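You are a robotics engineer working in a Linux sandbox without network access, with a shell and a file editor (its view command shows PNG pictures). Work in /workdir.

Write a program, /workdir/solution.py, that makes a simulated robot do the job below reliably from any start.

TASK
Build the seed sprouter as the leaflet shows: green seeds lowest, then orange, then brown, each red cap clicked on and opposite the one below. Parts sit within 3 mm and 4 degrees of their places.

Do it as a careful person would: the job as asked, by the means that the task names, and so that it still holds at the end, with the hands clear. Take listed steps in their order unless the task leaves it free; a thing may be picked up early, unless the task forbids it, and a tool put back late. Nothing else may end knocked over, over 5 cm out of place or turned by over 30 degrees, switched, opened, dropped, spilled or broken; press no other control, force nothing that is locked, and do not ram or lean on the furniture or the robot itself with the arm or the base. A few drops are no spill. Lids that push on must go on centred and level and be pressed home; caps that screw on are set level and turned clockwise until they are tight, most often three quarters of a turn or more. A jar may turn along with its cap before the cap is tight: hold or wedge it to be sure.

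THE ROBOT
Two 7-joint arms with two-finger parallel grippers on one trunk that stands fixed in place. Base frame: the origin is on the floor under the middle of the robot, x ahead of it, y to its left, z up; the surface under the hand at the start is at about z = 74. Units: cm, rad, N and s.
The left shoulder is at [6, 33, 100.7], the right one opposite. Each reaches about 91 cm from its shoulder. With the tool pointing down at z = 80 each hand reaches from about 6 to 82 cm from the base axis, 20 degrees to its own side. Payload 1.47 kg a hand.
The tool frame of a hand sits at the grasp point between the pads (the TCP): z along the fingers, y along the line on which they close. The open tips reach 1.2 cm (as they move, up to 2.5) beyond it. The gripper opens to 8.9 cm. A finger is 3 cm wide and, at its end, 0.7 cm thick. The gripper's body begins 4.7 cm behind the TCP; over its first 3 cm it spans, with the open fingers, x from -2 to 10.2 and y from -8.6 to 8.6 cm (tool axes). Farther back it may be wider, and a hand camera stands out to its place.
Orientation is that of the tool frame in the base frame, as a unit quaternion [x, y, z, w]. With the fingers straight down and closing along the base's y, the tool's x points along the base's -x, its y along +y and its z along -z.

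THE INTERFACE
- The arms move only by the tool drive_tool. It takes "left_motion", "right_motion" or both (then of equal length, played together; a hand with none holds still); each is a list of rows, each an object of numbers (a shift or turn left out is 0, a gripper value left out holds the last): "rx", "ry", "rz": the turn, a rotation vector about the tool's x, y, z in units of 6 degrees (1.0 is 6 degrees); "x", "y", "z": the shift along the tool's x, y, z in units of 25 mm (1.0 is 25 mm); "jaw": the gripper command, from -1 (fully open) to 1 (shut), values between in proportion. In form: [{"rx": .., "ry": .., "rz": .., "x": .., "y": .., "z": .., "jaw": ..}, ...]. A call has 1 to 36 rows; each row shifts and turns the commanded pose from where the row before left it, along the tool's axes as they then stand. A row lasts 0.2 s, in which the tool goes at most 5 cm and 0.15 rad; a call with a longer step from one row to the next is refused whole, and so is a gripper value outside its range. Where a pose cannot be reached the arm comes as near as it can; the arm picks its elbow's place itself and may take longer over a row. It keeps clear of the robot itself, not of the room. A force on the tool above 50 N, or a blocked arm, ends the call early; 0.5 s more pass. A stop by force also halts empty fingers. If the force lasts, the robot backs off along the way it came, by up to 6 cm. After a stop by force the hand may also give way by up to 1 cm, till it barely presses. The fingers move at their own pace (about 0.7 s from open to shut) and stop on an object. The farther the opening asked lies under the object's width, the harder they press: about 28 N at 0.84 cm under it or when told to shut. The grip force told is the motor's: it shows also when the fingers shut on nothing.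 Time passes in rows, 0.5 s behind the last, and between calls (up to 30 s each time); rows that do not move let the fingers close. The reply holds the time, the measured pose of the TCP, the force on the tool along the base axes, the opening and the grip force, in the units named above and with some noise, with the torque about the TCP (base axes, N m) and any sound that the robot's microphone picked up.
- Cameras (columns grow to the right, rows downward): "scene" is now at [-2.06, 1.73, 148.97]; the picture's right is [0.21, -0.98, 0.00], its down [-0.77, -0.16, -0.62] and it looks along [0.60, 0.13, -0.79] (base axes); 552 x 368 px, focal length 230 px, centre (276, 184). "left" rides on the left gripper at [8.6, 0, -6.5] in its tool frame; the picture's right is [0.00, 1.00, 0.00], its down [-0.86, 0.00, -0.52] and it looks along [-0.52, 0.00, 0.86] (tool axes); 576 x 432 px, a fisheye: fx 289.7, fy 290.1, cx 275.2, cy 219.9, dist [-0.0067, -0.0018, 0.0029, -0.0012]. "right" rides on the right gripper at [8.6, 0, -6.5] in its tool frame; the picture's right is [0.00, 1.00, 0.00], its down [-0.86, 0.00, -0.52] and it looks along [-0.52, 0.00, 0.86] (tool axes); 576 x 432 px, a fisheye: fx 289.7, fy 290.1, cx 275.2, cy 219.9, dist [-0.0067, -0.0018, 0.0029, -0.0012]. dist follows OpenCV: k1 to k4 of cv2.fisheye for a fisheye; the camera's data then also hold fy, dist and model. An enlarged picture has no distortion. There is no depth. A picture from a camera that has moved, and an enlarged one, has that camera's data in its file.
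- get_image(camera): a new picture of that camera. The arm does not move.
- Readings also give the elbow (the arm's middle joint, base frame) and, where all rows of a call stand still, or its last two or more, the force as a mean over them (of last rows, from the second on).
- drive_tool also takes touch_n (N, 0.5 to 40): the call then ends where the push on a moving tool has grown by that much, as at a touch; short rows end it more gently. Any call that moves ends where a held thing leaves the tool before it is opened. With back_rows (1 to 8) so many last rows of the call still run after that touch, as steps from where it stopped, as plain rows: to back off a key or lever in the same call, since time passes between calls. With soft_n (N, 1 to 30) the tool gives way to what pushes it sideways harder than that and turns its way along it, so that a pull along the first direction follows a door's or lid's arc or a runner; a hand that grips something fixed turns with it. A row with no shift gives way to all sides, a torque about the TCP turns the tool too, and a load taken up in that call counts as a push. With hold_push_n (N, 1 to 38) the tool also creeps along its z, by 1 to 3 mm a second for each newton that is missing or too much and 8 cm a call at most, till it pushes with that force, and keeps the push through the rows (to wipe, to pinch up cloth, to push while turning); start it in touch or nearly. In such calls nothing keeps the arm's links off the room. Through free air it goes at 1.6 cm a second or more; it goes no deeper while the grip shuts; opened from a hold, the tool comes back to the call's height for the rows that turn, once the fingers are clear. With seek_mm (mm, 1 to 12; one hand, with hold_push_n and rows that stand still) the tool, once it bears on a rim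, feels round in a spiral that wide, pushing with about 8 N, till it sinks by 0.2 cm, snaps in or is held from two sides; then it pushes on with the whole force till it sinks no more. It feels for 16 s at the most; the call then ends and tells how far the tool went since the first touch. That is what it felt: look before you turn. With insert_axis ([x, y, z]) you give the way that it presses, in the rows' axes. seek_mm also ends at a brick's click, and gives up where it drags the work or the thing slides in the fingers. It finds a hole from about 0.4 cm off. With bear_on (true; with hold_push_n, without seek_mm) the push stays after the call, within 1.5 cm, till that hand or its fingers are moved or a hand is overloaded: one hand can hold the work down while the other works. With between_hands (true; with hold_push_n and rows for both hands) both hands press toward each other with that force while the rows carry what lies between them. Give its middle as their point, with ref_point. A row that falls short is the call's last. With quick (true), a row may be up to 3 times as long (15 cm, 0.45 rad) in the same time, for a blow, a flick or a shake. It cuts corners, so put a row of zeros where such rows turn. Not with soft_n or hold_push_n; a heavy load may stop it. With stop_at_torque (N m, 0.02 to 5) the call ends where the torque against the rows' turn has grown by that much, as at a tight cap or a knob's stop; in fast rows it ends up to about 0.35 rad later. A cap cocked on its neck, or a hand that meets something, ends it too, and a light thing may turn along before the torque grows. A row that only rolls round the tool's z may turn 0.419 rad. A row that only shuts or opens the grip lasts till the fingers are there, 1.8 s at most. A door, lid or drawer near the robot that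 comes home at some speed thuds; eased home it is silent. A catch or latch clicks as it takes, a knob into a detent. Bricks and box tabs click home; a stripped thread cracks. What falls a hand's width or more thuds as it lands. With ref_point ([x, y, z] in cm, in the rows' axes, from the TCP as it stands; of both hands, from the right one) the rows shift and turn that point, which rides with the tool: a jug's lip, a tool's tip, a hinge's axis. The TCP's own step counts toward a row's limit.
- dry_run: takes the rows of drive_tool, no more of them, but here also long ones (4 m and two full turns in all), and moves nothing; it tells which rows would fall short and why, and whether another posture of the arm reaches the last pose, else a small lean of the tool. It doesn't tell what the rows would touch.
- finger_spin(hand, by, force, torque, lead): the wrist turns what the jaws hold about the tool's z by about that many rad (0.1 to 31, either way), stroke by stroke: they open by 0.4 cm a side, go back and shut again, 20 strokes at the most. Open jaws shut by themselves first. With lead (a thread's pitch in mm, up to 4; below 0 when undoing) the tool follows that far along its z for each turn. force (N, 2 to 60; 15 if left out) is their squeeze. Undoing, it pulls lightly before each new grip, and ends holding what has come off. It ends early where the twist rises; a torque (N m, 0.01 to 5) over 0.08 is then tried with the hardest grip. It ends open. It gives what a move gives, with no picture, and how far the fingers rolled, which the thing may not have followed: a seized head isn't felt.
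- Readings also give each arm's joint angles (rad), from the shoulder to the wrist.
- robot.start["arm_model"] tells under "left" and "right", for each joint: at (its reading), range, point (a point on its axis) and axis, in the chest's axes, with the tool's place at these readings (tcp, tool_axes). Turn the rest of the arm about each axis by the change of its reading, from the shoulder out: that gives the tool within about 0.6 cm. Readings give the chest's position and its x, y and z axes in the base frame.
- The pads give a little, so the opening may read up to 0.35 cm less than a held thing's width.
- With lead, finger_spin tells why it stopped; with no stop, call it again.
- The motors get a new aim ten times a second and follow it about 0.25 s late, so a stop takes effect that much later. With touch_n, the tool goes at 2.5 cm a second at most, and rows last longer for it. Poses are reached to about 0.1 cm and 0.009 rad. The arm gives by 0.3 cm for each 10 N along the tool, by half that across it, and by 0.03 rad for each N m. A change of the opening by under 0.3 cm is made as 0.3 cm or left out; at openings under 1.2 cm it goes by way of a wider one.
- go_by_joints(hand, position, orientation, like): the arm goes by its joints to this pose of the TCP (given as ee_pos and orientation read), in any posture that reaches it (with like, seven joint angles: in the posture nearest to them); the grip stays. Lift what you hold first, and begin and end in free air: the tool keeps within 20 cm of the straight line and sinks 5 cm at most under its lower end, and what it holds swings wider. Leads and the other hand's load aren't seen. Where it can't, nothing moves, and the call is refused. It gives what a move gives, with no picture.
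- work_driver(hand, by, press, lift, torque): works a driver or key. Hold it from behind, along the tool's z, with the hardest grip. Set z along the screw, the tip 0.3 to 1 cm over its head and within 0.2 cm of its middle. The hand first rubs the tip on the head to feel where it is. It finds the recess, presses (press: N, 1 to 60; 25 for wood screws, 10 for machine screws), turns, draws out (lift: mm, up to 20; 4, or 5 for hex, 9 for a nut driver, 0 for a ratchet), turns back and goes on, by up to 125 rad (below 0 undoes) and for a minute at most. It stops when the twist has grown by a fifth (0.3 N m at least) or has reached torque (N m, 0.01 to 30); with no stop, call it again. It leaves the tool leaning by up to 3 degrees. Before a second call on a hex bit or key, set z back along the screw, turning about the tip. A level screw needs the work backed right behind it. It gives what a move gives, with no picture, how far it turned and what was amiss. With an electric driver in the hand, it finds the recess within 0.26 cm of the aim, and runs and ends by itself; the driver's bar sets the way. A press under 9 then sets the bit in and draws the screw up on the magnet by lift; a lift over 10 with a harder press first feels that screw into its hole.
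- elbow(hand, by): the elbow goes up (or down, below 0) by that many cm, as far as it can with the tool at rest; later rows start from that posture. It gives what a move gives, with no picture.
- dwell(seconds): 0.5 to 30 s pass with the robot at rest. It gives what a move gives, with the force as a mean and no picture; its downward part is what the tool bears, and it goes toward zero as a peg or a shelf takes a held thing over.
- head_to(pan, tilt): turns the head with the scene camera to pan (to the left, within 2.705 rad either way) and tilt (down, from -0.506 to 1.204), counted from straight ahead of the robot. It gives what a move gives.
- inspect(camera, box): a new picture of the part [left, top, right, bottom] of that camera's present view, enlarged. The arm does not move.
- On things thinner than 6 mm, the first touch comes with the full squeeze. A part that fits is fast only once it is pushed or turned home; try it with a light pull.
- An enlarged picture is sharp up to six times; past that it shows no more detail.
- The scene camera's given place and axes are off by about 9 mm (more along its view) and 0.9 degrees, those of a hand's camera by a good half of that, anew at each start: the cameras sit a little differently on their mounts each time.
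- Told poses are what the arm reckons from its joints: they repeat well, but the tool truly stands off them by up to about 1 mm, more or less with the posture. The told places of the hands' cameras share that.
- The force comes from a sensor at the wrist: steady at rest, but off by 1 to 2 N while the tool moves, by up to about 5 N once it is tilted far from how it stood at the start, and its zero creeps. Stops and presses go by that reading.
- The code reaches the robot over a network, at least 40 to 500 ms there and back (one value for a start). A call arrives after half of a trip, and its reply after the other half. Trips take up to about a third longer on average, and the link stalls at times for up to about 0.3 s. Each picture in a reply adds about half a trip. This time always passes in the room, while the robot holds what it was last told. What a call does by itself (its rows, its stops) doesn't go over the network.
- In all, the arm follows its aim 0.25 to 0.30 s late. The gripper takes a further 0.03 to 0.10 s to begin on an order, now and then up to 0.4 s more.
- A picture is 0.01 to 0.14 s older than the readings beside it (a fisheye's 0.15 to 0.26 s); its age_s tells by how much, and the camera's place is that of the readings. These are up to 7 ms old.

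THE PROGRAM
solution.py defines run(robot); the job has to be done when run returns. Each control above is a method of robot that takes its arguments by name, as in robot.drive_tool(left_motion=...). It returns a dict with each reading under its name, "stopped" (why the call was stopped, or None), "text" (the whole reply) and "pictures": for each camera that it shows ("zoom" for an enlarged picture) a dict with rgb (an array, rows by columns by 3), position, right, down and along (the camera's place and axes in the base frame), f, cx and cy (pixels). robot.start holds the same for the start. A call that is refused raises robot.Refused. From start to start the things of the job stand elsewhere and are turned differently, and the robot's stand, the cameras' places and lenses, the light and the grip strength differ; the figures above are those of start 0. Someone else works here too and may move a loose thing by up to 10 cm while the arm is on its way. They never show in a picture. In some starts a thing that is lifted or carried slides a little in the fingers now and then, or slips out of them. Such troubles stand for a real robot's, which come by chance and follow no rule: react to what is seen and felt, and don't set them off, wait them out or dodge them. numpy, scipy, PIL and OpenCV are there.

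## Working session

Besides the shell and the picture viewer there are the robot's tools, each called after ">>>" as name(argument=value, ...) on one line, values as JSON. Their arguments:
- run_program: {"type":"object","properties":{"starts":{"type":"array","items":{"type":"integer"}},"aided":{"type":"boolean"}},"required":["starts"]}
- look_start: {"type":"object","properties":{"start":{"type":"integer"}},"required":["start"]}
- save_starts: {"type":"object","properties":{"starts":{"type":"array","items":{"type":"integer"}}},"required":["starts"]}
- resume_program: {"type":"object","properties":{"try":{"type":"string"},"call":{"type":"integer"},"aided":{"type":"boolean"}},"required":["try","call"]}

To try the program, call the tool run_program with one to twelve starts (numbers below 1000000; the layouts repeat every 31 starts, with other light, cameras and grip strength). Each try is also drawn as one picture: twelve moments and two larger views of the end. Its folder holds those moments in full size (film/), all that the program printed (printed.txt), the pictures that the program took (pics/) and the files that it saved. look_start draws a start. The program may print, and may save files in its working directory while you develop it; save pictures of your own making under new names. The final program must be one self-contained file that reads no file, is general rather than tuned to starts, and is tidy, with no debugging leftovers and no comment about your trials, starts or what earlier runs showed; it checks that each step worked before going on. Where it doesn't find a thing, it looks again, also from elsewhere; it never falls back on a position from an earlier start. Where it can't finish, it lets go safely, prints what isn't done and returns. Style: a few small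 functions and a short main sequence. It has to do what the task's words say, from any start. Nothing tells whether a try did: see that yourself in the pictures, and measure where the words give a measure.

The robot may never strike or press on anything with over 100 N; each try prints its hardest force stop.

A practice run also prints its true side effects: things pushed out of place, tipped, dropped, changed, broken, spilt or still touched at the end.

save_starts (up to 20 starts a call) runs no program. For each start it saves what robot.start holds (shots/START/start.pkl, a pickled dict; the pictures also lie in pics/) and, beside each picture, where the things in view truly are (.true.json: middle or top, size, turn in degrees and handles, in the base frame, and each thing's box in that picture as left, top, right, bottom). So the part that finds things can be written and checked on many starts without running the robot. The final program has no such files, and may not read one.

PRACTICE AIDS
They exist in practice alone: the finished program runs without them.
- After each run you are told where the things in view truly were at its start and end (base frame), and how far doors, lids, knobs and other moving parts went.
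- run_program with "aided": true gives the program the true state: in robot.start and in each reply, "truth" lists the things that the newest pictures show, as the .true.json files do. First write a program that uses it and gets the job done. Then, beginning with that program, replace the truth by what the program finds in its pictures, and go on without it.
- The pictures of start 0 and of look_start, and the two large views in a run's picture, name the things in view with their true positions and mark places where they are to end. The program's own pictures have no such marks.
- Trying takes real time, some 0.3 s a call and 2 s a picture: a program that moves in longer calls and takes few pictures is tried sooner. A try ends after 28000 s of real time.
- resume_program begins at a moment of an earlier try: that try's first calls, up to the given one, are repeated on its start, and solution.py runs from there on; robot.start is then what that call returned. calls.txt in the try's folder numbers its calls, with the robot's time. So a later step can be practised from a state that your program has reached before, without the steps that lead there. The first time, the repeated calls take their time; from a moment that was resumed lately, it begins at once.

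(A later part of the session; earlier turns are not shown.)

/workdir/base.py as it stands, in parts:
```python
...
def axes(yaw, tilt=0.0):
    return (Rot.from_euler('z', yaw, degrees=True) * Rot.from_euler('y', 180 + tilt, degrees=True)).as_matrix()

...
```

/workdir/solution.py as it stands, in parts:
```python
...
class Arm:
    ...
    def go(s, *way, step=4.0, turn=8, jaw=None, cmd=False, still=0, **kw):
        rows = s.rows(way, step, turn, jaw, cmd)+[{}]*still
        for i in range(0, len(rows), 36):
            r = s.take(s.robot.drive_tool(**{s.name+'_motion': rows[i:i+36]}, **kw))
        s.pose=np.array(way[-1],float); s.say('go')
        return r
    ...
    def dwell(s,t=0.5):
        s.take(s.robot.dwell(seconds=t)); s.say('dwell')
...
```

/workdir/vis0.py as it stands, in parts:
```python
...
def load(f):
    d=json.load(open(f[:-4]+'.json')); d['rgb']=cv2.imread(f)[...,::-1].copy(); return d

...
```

```bash
mkdir -p /workdir/src; cd /workdir; cat > src/a_vision.py <<'EOF'
"""Builds the seed sprouter on its drip bowl: three times tier, cap and grid, then the lid.

The left hand does all the fitting. The right hand brings what the left cannot reach and stands
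lying caps upright. Lengths are in cm, angles in degrees. A part's frame sits in the middle of its
underside, with x toward its stem or hole. The hand's frame sits at the TCP, with z up the wrist
and x away from the camera.
"""
from collections import namedtuple
from itertools import product

import cv2
import numpy as np
from numpy.linalg import inv, norm
from scipy.optimize import least_squares
from scipy.spatial.transform import Rotation

Shape = namedtuple('Shape', 'colour size edge height')   # edge: height of the square outline
Part = namedtuple('Part', 'kind frame seeds', defaults=[None])

SHAPES = {'bowl': Shape('white', 12.0, 4.38, 4.5), 'tier': Shape('green', 12.05, 4.42, 4.6),
          'grid': Shape('white', 11.12, 0.3, 2.6), 'lid': Shape('white', 12.0, 0.88, 3.2),
          'cap': Shape('red', 1.8, 0.0, 2.4)}
CAP_PROFILE = [(0.84, 0), (0.9, 0.06), (0.9, 2.1), (0.86, 2.2), (0.66, 2.31), (0.35, 2.38), (0, 2.4)]
TABLE, BOARD = 74.0, 74.8
FOOT = 0.6            # depth to which a tier or the lid plugs into the rim below
FLOOR = 0.72          # height of a tier's floor
STEM, STEM_TOP = 3.4, 2.23
TIP = 2.5             # reach of nearly shut fingers beyond the TCP
CAMERA = np.array([-8.6, 0, 6.5])


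class Stuck(Exception):
    """A step cannot be finished."""


# ---------------------------------------------------------------- geometry

def frame(x=0, y=0, z=0, yaw=0, tilt=0, roll=0):
    out = np.eye(4)
    out[:3, :3] = Rotation.from_euler('ZYX', [yaw, tilt, roll], degrees=True).as_matrix()
    out[:3, 3] = x, y, z
    return out


def pose_of(matrix):
    return np.r_[matrix[:3, 3], Rotation.from_matrix(matrix[:3, :3]).as_euler('ZYX', degrees=True)]


def apply(matrix, points):
    return np.asarray(points, float) @ matrix[:3, :3].T + matrix[:3, 3]


def heading(vector):
    return np.degrees(np.arctan2(vector[1], vector[0]))


def lean(matrix):
    return np.degrees(np.arccos(np.clip(matrix[2, 2], -1, 1)))


def middle(part):
    return apply(part.frame, [0, 0, SHAPES[part.kind].height / 2])


def ring(radius, z, count=24):
    angle = np.arange(count) * 2 * np.pi / count
    return np.c_[radius * np.cos(angle), radius * np.sin(angle), np.full(count, z)]


def sheet(xs, ys, z):
    x, y = np.meshgrid(xs, ys)
    return np.stack([x, y, np.full_like(x, z, float)], -1)


def box_of(part):
    """A box is a frame with the low and the high corner in it."""
    shape = SHAPES[part.kind]
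    half, top = shape.size / 2, shape.edge + 0.15 if shape.edge else shape.height
    return part.frame, np.array([-half, -half, 0]), np.array([half, half, top])


def finger_boxes(hand, opening):
    spans = [(0, 1.0, -TIP, 0), (0, 1.6, -1.2, 2.5), (0, 4.5, 1.8, 4.7)]
    boxes = [(hand, np.array([-2, -8.6, 4.6]), np.array([2, 8.6, 12]))]
    for (inner, outer, low, high), side in product(spans, (1, -1)):
        ys = sorted([side * (opening / 2 + inner), side * (opening / 2 + outer)])
        boxes.append((hand, np.array([-1.6, ys[0], low]), np.array([1.6, ys[1], high])))
    return boxes


def distance(points, box):
    local = apply(inv(box[0]), points)
    beyond = np.maximum(box[1] - local, local - box[2])
    return norm(np.maximum(beyond, 0), axis=-1) + np.minimum(beyond.max(-1), 0)


def hides(box, eye, points):
    start = apply(inv(box[0]), eye)
    ray = apply(inv(box[0]), points) - start + 1e-9
    a, b = (box[1] - 0.1 - start) / ray, (box[2] + 0.1 - start) / ray
    return np.maximum(np.minimum(a, b).max(-1), 0) < np.minimum(np.maximum(a, b).min(-1), 1)


# ---------------------------------------------------------------- pictures

class View:
    """A hand camera's picture. mount: how the camera truly sits off its told place (cm, rad)."""

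    def __init__(self, picture, mount, blinds=()):
        self.picture, self.mount, self.blinds = picture, mount, list(blinds)
        self.axes = np.array([picture['right'], picture['down'], picture['along']], float)
        self.place = np.array(picture['position'], float)
        self.eye = self.place + mount[:3] @ self.axes
        rgb = picture['rgb'].astype(np.float32)
        r, g, b = np.moveaxis(rgb, -1, 0)
        self.layers = {'rgb': rgb, 'green': g - (r + b) / 2, 'white': (r + g + 2 * b) / 4,
                       'red': (r - np.maximum(g, b)) / (r + 12)}

    def project(self, points, mount=None):
        mount, pic = self.mount if mount is None else mount, self.picture
        ray = ((points - self.place) @ self.axes.T - mount[:3]) @ Rotation.from_rotvec(mount[3:]).as_matrix()
        if pic.get('model') == 'fisheye':
            radius = np.hypot(ray[..., 0], ray[..., 1]) + 1e-9
            angle = np.arctan2(radius, ray[..., 2])
            scale = angle * np.polyval([*pic['dist'][::-1], 1], np.minimum(angle, 1.2) ** 2) / radius
        else:
            scale = 1 / np.maximum(ray[..., 2], 1e-3)
        return ray[..., :2] * scale[..., None] * [pic['f'], pic.get('fy', pic['f'])] + [pic['cx'], pic['cy']]

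    def sees(self, points):
        pixel, ray = self.project(points), points - self.eye
        inside = np.all((pixel > 2) & (pixel < np.array(self.layers['red'].shape[::-1]) - 3), -1)
        inside &= ray @ self.axes[2] > 0.53 * norm(ray, axis=-1)
        for box in self.blinds:
            inside &= ~hides(box, self.eye, points)
        return inside

    def sample(self, layer, points):
        pixel = np.atleast_2d(self.project(points).T).T.astype(np.float32)
        u, v = np.atleast_2d(pixel[..., 0]), np.atleast_2d(pixel[..., 1])
        return cv2.remap(self.layers[layer], u, v, cv2.INTER_LINEAR, borderMode=cv2.BORDER_REPLICATE)

    def pixel_size(self, point):
        return norm(point - self.eye) / self.picture['f']


def trace_side(view, part, quarter, reach):
    """The straight edge near one side of a part's outline: model points, pixels, normals, samples seen."""
    shape, turn = SHAPES[part.kind], frame(yaw=90 * quarter)
    side, along = part.frame @ turn, np.linspace(-0.45, 0.45, 36) * shape.size
    model = sheet([shape.size / 2], along, shape.edge)[:, 0]
    step = view.pixel_size(apply(side, model[18])) / 3
    count = int(reach / step) + 9
    strip = sheet(shape.size / 2 + np.arange(-count, count + 1) * step, along, shape.edge)
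    profile = np.mean([view.sample(shape.colour, apply(side, strip + [0, d, 0])) for d in (-0.1, 0, 0.1)], 0)
    seen = view.sees(apply(side, strip))
    fall = (np.roll(profile, 2, 1) - np.roll(profile, -2, 1)) * np.roll(seen, 4, 1) * np.roll(seen, -4, 1)
    ends = np.arange(8, 2 * count - 7, 1 + count // 40)
    lines = np.rint(np.linspace(*np.meshgrid(ends, ends), len(along))).astype(int).reshape(len(along), -1)
    rows = np.arange(len(along))[:, None]
    score = (fall / (abs(fall) + 10))[rows, lines].sum(0)
    line = lines[:, np.argmax(score * (1 - 0.3 * (abs(lines - count) / count).mean(0)))]
    window = line[:, None] + np.arange(-4, 5)
    peak = line - 4 + fall[rows, window].argmax(1)
    before, top, after = fall[rows, peak[:, None] + [-2, 0, 2]].T
    shift = np.clip((before - after) / np.minimum(before - 2 * top + after, -1e-6), -1.5, 1.5)
    found = model + np.outer((peak + shift - count) * step, [1, 0, 0])
    pixels = view.project(apply(side, found))
    tangent = view.project(apply(side, found + [0, 0.1, 0])) - pixels
    normals = tangent[:, ::-1] * [1, -1] / norm(tangent, axis=1, keepdims=True)
    good = (top > 1.5) & (abs(peak - line) < 4)
    return apply(turn, model)[good], pixels[good], normals[good], seen[rows[:, 0], line]


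def trace(view, part, reach):
    return [np.concatenate(column) for column in zip(*(trace_side(view, part, k, reach) for k in range(4)))]


def misfit(view, edges, matrix, mount=None):
    return ((view.project(apply(matrix, edges[0]), mount) - edges[1]) * edges[2]).sum(1)


def fit_square(view, part, spread, reach=0.8):
    """Fits a part's outline; spread is the doubt in its pose. Gives the part and the share of edge found."""
    step, fitted = np.zeros(6), part
    for width, softness in ((reach, 3.0), (reach / 3, 1.0), (0.02, 0.5)):
        edges = trace(view, fitted, width)
        if len(edges[0]) < 25:
            return part, 0.0
        step = least_squares(
            lambda s: np.r_[soften(misfit(view, edges, part.frame @ frame(*s)), softness), s / spread], step).x
        fitted = part._replace(frame=part.frame @ frame(*step))
    return fitted, (abs(misfit(view, edges, fitted.frame)) < 0.8).sum() / max(edges[3].sum(), 45)


def soften(residual, softness):
    """Residuals whose squares grow only slowly beyond softness, so that stray ones do little harm."""
    return np.sign(residual) * softness * np.sqrt(np.log1p((residual / softness) ** 2))


def square_guesses(view, kind, base, centre, half):
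    """Places near centre where a top view at the outline's height shows a square of this kind's size."""
    shape, cell = SHAPES[kind], 0.25
    axis = np.arange(-half, half + 0.01, cell)
    points = sheet(centre[0] + axis, centre[1] + axis, base + shape.edge)
    top = cv2.GaussianBlur(view.sample(shape.colour, points), (0, 0), 0.8)
    gy, gx = np.gradient(top)
    weight = view.sees(points) / (np.hypot(gx, gy) + 1.5)
    gx, gy = (gx * weight).astype(np.float32), (gy * weight).astype(np.float32)
    size, off, length = top.shape[::-1], round(shape.size / 2 / cell), int(0.9 * shape.size / cell) | 1
    best, best_yaw = np.full(top.shape, -1, np.float32), np.zeros(top.shape)
    for yaw in range(0, 90, 3):
        warp = cv2.getRotationMatrix2D(((len(axis) - 1) / 2,) * 2, yaw, 1)
        across = cv2.blur(cv2.warpAffine(gx * warp[0, 0] + gy * warp[0, 1], warp, size), (1, length))
        upward = cv2.blur(cv2.warpAffine(gx * warp[1, 0] + gy * warp[1, 1], warp, size), (length, 1))
        sides = [np.roll(cv2.dilate(sign * band, np.ones((2, 2))), sign * off, dim)
                 for band, dim in ((across, 1), (upward, 0)) for sign in (1, -1)]
        score = (np.mean(sides, 0) + np.min(sides, 0)) / 2
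        score = cv2.warpAffine(score.astype(np.float32), warp, size, flags=cv2.WARP_INVERSE_MAP | cv2.INTER_LINEAR)
        best_yaw[score > best], best = yaw, np.maximum(score, best)
    peaks = np.argwhere((best > 0.2) & (best == cv2.dilate(best, np.ones((17, 17)))))
    peaks = sorted(map(tuple, peaks), key=lambda peak: -best[peak])[:6]
    return [Part(kind, frame(*points[peak][:2], base, best_yaw[peak])) for peak in peaks]


def looks_like(view, part):
    """What lies inside an outline: (kind, colour of the seeds)."""
    shape = SHAPES[part.kind]
    axis = np.arange(-5, 5.01, 0.125)
    points = sheet(axis, axis, shape.edge)
    radius = norm(points[..., :2], axis=-1)
    seen = view.sees(apply(part.frame, points))
    if seen.mean() < 0.5:
        return None, None
    rgb = view.sample('rgb', apply(part.frame, points))
    inside, grey = rgb[seen & (radius > 1.5)], rgb.mean(-1)
    grain = abs(grey - cv2.GaussianBlur(grey, (0, 0), 3))[seen & (radius > 4.4)]
    if np.median(grain) > 0.025 * inside.mean():
        order = inside[np.argsort(inside[:, 2])]
        r, g, b = np.median(order[:len(order) // 4], 0) / np.median(order[-len(order) // 4:], 0)
        return 'grid', 'green' if g > 1.04 * r else 'orange' if r > 1.45 * b and r > 0.72 else 'brown'
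    r, g, b = np.median(inside, 0)
    if g > 1.12 * r and g > 1.25 * b:
        return 'tier', None
    slots = view.sample('white', apply(part.frame, np.stack([ring(r, shape.edge) for r in (3.0, 3.4, 3.8)])))
    darker = slots.mean(0)[::2] < 0.88 * slots.mean(0)[1::2]
    return ('lid' if darker.sum() >= 7 else 'bowl'), None


def find_squares(view, kind, base, centre, half):
    found = []
    for guess in square_guesses(view, kind, base, centre, half):
        part, share = fit_square(view, guess, (3, 3, 0.7, 5, 1, 1), 0.6)
        seen, seeds = looks_like(view, part)
        if share > 0.6 and seen == kind and abs(part.frame[2, 3] - base) < 2 and lean(part.frame) < 25:
            found.append((share, part._replace(seeds=seeds)))
    return [part for _, part in sorted(found, key=lambda pair: -pair[0])]
EOF
cat > t4.py <<'EOF'
import sys,pickle,json,time
exec(open('src/a_vision.py').read())
def handof(st,c):
    M=np.eye(4); M[:3,:3]=Rotation.from_quat(st[c+'_orientation']).as_matrix()@np.diag([-1,1,-1]); M[:3,3]=st[c+'_ee_pos']; return M
NM={'drip bowl':('bowl',None),'sprouting tier':('tier',None),'sprouter lid':('lid',None),'bean seed grid':('grid','green'),'lentil seed grid':('grid','orange'),'radish seed grid':('grid','brown')}
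for s in range(16):
    st=pickle.load(open(f'shots/{s}/start.pkl','rb'))
    T={}
    for c in ['scene','left','right']:
        for t in json.load(open(f'shots/{s}/pics/000_{c}.true.json'))['things']:
            if t['name'] in NM: T[(t['name'],tuple(t['centre']))]=t
    for c in ('left','right'):
        v=View(st['pictures'][c],np.zeros(6),finger_boxes(handof(st,c),8.9))
        t0=time.time(); out=[]
        for kind in ('bowl','tier','grid','lid'):
            for p in find_squares(v,kind,TABLE if kind=='bowl' else BOARD,[58,st[c+'_ee_pos'][1]+(12 if c=='left' else 8)],38):
                t=min(T.values(),key=lambda t:norm(np.array(t['centre'][:2])-p.frame[:2,3]))
                e=middle(p)-t['centre']
                ok=NM[t['name']]==(kind,p.seeds) and norm(e)<2.5
                out.append(f"{kind if kind!='grid' else p.seeds}{'' if ok else '!!'+str(np.round(p.frame[:3,3]))+t['name']}({norm(e[:2]):.1f},{e[2]:.1f})")
        print(s,c[0],'%.1fs'%(time.time()-t0),*out)
EOF
python3 t4.py
```

```text
0 l 3.4s bowl(0.7,0.6) bowl!![63. 22. 75.]drip bowl(4.1,1.5) tier(0.2,0.0) tier(0.7,0.5) brown!![46.  1. 75.]bean seed grid(0.5,0.6)
0 r 2.8s bowl(0.9,-0.0) bowl!![83.  0. 74.]lentil seed grid(16.3,0.3) tier!![47. 29. 75.]sprouting tier(6.0,0.1) brown!![47.  1. 74.]bean seed grid(0.3,-0.4) brown(0.2,-0.4) green!![ 73. -11.  76.]radish seed grid(3.9,0.8)
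1 l 3.2s bowl(0.6,0.3) bowl!![67. 27. 75.]drip bowl(9.0,0.6) tier(0.4,0.6) tier(0.5,0.7) brown!![64. 14. 75.]lentil seed grid(0.8,0.4) green(0.7,0.1)
1 r 2.7s bowl(0.9,0.3) bowl!![58. 21. 75.]drip bowl(6.4,0.9) green(1.0,-0.0) brown(0.9,0.3)
2 l 3.3s bowl!![62. 15. 76.]drip bowl(3.2,2.0) tier(1.6,1.1) tier(1.6,1.4) tier!![48. 45. 76.]sprouting tier(4.9,0.8) brown!![52.  1. 76.]bean seed grid(1.2,1.4) lid(1.2,0.9)
2 r 2.7s bowl!![51. -8. 73.]bean seed grid(9.2,-0.8) brown!![53.  1. 76.]bean seed grid(0.2,0.8) brown(0.5,0.4) green!![53.  5. 75.]bean seed grid(3.7,0.5) green!![59.  1. 75.]bean seed grid(5.9,0.3)
3 l 3.1s bowl(0.2,-0.4) tier(0.7,-0.1) tier(1.1,0.4) brown!![58. 11. 74.]bean seed grid(0.2,-0.7) brown!![74. 11. 74.]lentil seed grid(0.2,-0.6)
3 r 2.9s bowl(1.3,0.1) bowl!![56.  2. 73.]bean seed grid(9.7,-0.4) brown!![59. 11. 75.]bean seed grid(0.6,-0.1)
4 l 2.6s bowl(0.3,0.2) bowl!![63. 14. 75.]drip bowl(2.1,1.5) tier(1.3,1.2) tier(1.2,0.3) tier!![53. 40. 75.]sprouting tier(5.1,-0.2) brown!![50. -4. 75.]bean seed grid(0.5,0.2)
4 r 2.2s bowl(1.1,-0.3) bowl!![64.  5. 74.]drip bowl(7.3,-0.4) green(0.8,-0.4) brown(0.8,-0.4) brown!![69. -5. 74.]lentil seed grid(0.9,-0.4) green!![69. -2. 74.]lentil seed grid(2.3,-0.3)
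5 l 2.5s bowl(0.7,-0.0) bowl!![70. 27. 74.]drip bowl(7.9,0.4) tier(1.5,0.2) tier(2.3,0.9) green(0.7,0.0) green!![62. 12. 75.]bean seed grid(3.1,0.1) green!![58. 16. 75.]bean seed grid(3.2,0.0)
5 r 2.1s bowl(0.9,0.0) bowl!![63. 22. 74.]drip bowl(5.9,-0.3) brown!![58. 12. 75.]bean seed grid(0.5,-0.2) brown(0.8,-0.1) green!![61. 12. 74.]bean seed grid(3.0,-0.4)
6 l 2.6s bowl(0.3,0.2) tier(1.3,0.9) tier(0.7,0.8) tier!![54. 51. 75.]sprouting tier(4.5,-0.1) brown!![53.  9. 75.]bean seed grid(0.4,0.2)
6 r 2.4s bowl(0.4,0.1) bowl!![65. 34. 75.]sprouter lid(6.9,0.6) brown(0.5,-0.1) brown!![53. 10. 75.]bean seed grid(0.5,-0.0)
7 l 2.8s bowl(0.5,-0.3) bowl!![79. 33. 74.]sprouter lid(14.4,-0.1) brown!![51.  2. 75.]bean seed grid(0.5,-0.0) brown!![52. 50. 76.]sprouting tier(1.2,-0.0) lid(0.6,-0.3)
7 r 2.2s bowl!![64. 35. 72.]sprouter lid(1.4,-1.7) bowl!![63. 32. 73.]sprouter lid(4.6,-1.3) brown!![50.  2. 75.]bean seed grid(0.8,0.2) brown(1.2,-0.1) green!![69. -5. 74.]lentil seed grid(6.5,-1.1)
8 l 2.7s bowl(0.5,-0.0) tier(0.8,0.2) tier!![67. 51. 76.]sprouting tier(3.7,1.4) tier(2.2,0.8) brown!![47.  2. 75.]bean seed grid(0.5,0.0) brown!![57. 17. 76.]drip bowl(1.2,1.2)
8 r 2.5s bowl(2.2,-0.4) brown!![69. -2. 75.]lentil seed grid(1.0,-0.2) brown(0.8,-0.2) brown!![69. -2. 75.]lentil seed grid(1.0,-0.2) brown!![47.  2. 75.]bean seed grid(0.8,-0.0) brown!![ 56. -54.  77.]radish seed grid(39.5,1.9)
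9 l 3.1s bowl!![53. 21. 75.]drip bowl(2.1,1.4) bowl!![53. 24. 76.]drip bowl(2.4,1.8) bowl!![65. 21. 75.]drip bowl(10.9,1.2) tier(0.3,0.5) tier(1.3,0.6) tier(0.7,0.5) brown!![53.  6. 75.]bean seed grid(0.3,0.1)
9 r 2.5s bowl(0.2,0.5) bowl!![54. 17. 75.]drip bowl(5.8,0.7) bowl!![66. 22. 75.]drip bowl(11.2,1.1) brown!![53.  6. 75.]bean seed grid(0.2,0.0) brown(0.2,-0.0) green!![57.  6. 75.]bean seed grid(3.7,0.2) brown!![53. 10. 75.]bean seed grid(3.7,0.3)
10 l 4.1s bowl(0.8,0.5) bowl!![56. 32. 75.]drip bowl(3.3,0.6) tier(1.1,1.0) green(1.0,0.5) lid(0.7,0.3)
10 r 3.0s bowl(1.1,0.8) bowl!![58. 21. 75.]drip bowl(7.2,1.2) bowl!![ 27. -27.  75.]bean seed grid(47.2,0.8) brown!![50. 14. 75.]bean seed grid(1.0,0.5) brown(0.6,0.7)
11 l 3.4s tier(0.6,1.7) tier(0.5,1.3) tier(0.8,1.6) tier!![48. 54. 76.]sprouting tier(4.7,1.6)
11 r 2.8s bowl(0.3,0.9) bowl!![54. 22. 75.]drip bowl(4.9,1.0) bowl!![51.  3. 74.]bean seed grid(8.8,0.1) brown!![53. 11. 75.]bean seed grid(0.1,0.6) brown(0.2,0.5) green!![54. 15. 75.]bean seed grid(3.9,0.1)
12 l 4.3s bowl(0.3,0.1) tier(0.4,-0.1) tier(0.8,0.2) tier(0.4,0.0) green(0.4,0.2)
12 r 2.2s bowl(0.9,0.5) bowl!![56.  7. 75.]drip bowl(6.3,0.7) brown!![53. -4. 75.]bean seed grid(0.7,0.1) brown(1.1,0.3) brown!![53.  0. 75.]bean seed grid(4.1,-0.0)
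13 l 2.7s bowl(0.6,-0.4) tier(1.2,0.2) brown!![53.  2. 74.]bean seed grid(0.5,-0.4) brown!![66.  3. 74.]lentil seed grid(0.5,-0.5)
13 r 2.4s bowl(0.3,0.3) bowl!![59. 11. 74.]drip bowl(6.3,0.1) bowl!![54. 10. 74.]bean seed grid(8.3,0.6) green(0.4,-0.0) brown!![66.  3. 75.]lentil seed grid(0.4,0.2) brown(0.3,-0.0) green!![61.  3. 74.]lentil seed grid(4.9,-0.3)
14 l 4.0s bowl(0.3,0.4) tier(0.9,0.3) tier(0.9,0.5) tier(0.3,0.4) brown!![51. -7. 75.]bean seed grid(0.3,0.6)
14 r 3.3s bowl(1.2,-0.5) bowl!![82. -9. 74.]lentil seed grid(12.9,-0.3) brown!![ 68. -10.  74.]lentil seed grid(1.1,-0.5) brown!![ 68. -10.  74.]lentil seed grid(1.1,-0.5) brown!![52. -8. 74.]bean seed grid(0.9,-0.6) brown(0.9,-0.3) green!![57. -8. 75.]bean seed grid(5.7,-0.1)
15 l 4.0s bowl(0.5,-0.4) tier(1.8,0.1) tier(1.1,0.2) tier(0.6,-0.2) green(0.5,-0.5)
15 r 3.3s bowl(0.4,0.5) bowl!![56. 13. 75.]drip bowl(5.5,1.2) bowl!![ 76. -10.  75.]radish seed grid(8.8,1.4) green(0.6,0.3) brown!![67.  0. 75.]lentil seed grid(0.4,0.4) brown(0.3,0.4) green!![48.  6. 75.]bean seed grid(3.4,0.3)
```

```bash
cd /workdir; cat > src/c_arm.py <<'EOF'


# ---------------------------------------------------------------- arms

def raised(matrix, by):
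    return frame(z=by) @ matrix


class Arm:
    FLIP = np.array([-1, 1, -1])   # between the hand's axes and the tool's

    def __init__(self, robot, side):
        self.robot, self.side, self.sign = robot, side, 1 if side == 'left' else -1
        self.shoulder = np.add(robot.start['arm_model'][side]['point'][0], robot.start['chest position'])
        self.mount, self.snapped = np.zeros(6), False
        self.read(robot.start)

    def read(self, reply):
        self.hand = frame(*reply[self.side + '_ee_pos'])
        self.hand[:3, :3] = Rotation.from_quat(reply[self.side + '_orientation']).as_matrix() * self.FLIP
        self.opening = reply[self.side + '_opening']
        self.force = np.array(reply.get(self.side + '_mean force', reply[self.side + '_wrist_force']))
        self.snapped |= any('heard' in line and 'snap' in line for line in reply['text'].splitlines())
        return reply

    def twist(self, hand):
        """The hand's yaw, counted the way the wrist can turn from the line shoulder to hand."""
        return (self.sign * (heading(hand[:2, 0]) - heading(hand[:2, 3] - self.shoulder[:2])) - 3) % 360 + 3

    def strain(self, hand):
        """How awkward a pose is: under 1 is easy, infinite is out of reach."""
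        along, across = np.abs(apply(inv(hand), self.shoulder) - [0, 0, 24.7])[[2, 0]]
        span = np.hypot(along, np.hypot(across, apply(inv(hand), self.shoulder)[1]) - 7.6)
        twist = self.twist(hand)
        if not (20 < span < 63.8 and 20 < twist < 352):
            return np.inf
        return ((span - 44) / 16) ** 4 + ((twist - 180) / 135) ** 4

    def rows(self, goals, step, turn):
        rows, here = [], self.hand
        for goal in goals:
            ends = [pose_of(here), pose_of(goal)]
            for pose, hand in zip(ends, (here, goal)):
                pose[3] = heading(hand[:2, 3] - self.shoulder[:2]) + self.sign * self.twist(hand)
            change = ends[1] - ends[0]
            count = int(max(norm(change[:3]) / step, norm(change[3:]) / turn)) + 1
            for pose in np.linspace(*ends, count + 1)[1:]:
                delta, here = inv(here) @ frame(*pose), frame(*pose)
                spin = Rotation.from_matrix(delta[:3, :3]).as_rotvec(degrees=True)
                numbers = np.r_[delta[:3, 3] * self.FLIP / 2.5, spin * self.FLIP / 6]
                rows.append(dict(zip(('x', 'y', 'z', 'rx', 'ry', 'rz'), numbers.tolist())))
        return rows

    def drive(self, rows, **options):
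        for first in range(0, len(rows), 36):
            reply = self.robot.drive_tool(**{self.side + '_motion': rows[first:first + 36]}, **options)
            if self.read(reply)['stopped']:
                return False
        return True

    def move(self, *goals, step=3.5):
        """Goes through the goals and comes to rest. False if the move was stopped."""
        return self.drive(self.rows(goals, step, 7.5) + [{}] * 2)

    def feel(self, goal, step=0.25, force=4.0):
        """Goes slowly toward goal until it touches. Gives the height left to go."""
        self.drive(self.rows([goal], step, 2.0), touch_n=force)
        return self.hand[2, 3] - goal[2, 3]

    def set_jaws(self, opening):
        self.drive([{'jaw': 1 - 2 * opening / 8.9}])

    def can_follow(self, *goals):
        reply = self.robot.dry_run(**{self.side + '_motion': self.rows(goals, 25, 60)})
        return not any('fall short' in key for key in reply)

    def view(self, blinds=(), around=None, radius=2.5):
        """A new picture; an enlarged one if a point to look around is given."""
        blinds = [*blinds, *finger_boxes(self.hand, self.opening)]
        if around is None:
            return View(self.robot.get_image(camera=self.side)['pictures'][self.side], self.mount, blinds)
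        lens = dict(self.robot.start['pictures'][self.side], position=apply(self.hand, CAMERA))
        lens['right'], lens['down'], lens['along'] = (self.hand[:3, :3] @ CAMERA_AXES.T).T
        aim = View(lens, self.mount)
        half = max(radius / aim.pixel_size(around), 48)
        pixel = np.clip(aim.project(around), half, np.array(lens['rgb'].shape[1::-1]) - half)
        box = [int(edge) for edge in (*(pixel - half), *(pixel + half))]
        return View(self.robot.inspect(camera=self.side, box=box)['pictures']['zoom'], self.mount, blinds)

    def lookouts(self, eye, tilt=15):
        """Hand poses that put the camera at eye, looking down; the easiest and nearest first."""
        hands = [frame(*eye, yaw, tilt) @ frame(*-CAMERA) for yaw in range(0, 360, 15)]
        hands = [hand for hand in hands if np.isfinite(self.strain(hand))]
        return sorted(hands, key=lambda hand: self.strain(hand) + abs(self.twist(hand) - self.twist(self.hand)) / 300)
EOF
sed -i 's/^CAMERA = np.array(\[-8.6, 0, 6.5\])/CAMERA = np.array([-8.6, 0, 6.5])\nCAMERA_AXES = np.array([[0, 1, 0], [0.855, 0, 0.518], [0.518, 0, -0.855]])/' src/a_vision.py
cat > exp.py <<'EOF'

import pickle
def run(robot):
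    L,R=Arm(robot,'left'),Arm(robot,'right')
    T=robot.start['truth']; out=[]
    def shot(a,tag,eye,tilt=15,around=None):
        h=a.lookouts(eye,tilt)[0]
        ok=a.move(h); v=a.view(around=around)
        print(tag,ok,np.round(pose_of(h)),np.round(a.hand[:3,3]-h[:3,3],2),round(a.strain(h),2),robot.dwell(seconds=0.5)[a.side+'_joint angles'])
        out.append((tag,a.side,v.picture,a.hand,a.opening))
    R.move(frame(32,-38,104,-90))
    shot(L,'A',[55,46,108],25); shot(L,'B',[55,14,108],25); shot(L,'C',[32,20,108],25)
    for t in T:
        if t['name'] in ('drip bowl','sprouter lid','bean seed grid') or (t['name']=='sprouting tier' and t['centre'][0]>60):
            shot(L,t['name'],[*t['centre'][:2],t['foot_top_z'][1]+20])
    L.move(frame(32,45,104,90))
    shot(R,'D',[57,-7,108],25); shot(R,'E',[40,-18,108],25)
    for t in T:
        if t['name'] in ('lentil seed grid','radish seed grid'):
            shot(R,t['name'],[*t['centre'][:2],100])
        if t['name']=='siphon cap':
            shot(R,'cap',[*t['centre'][:2],96],around=np.array(t['centre']))
    pickle.dump((T,out),open('data.pkl','wb'))
EOF
cat src/a_vision.py src/c_arm.py exp.py > solution.py
```

```text
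(no output)
```

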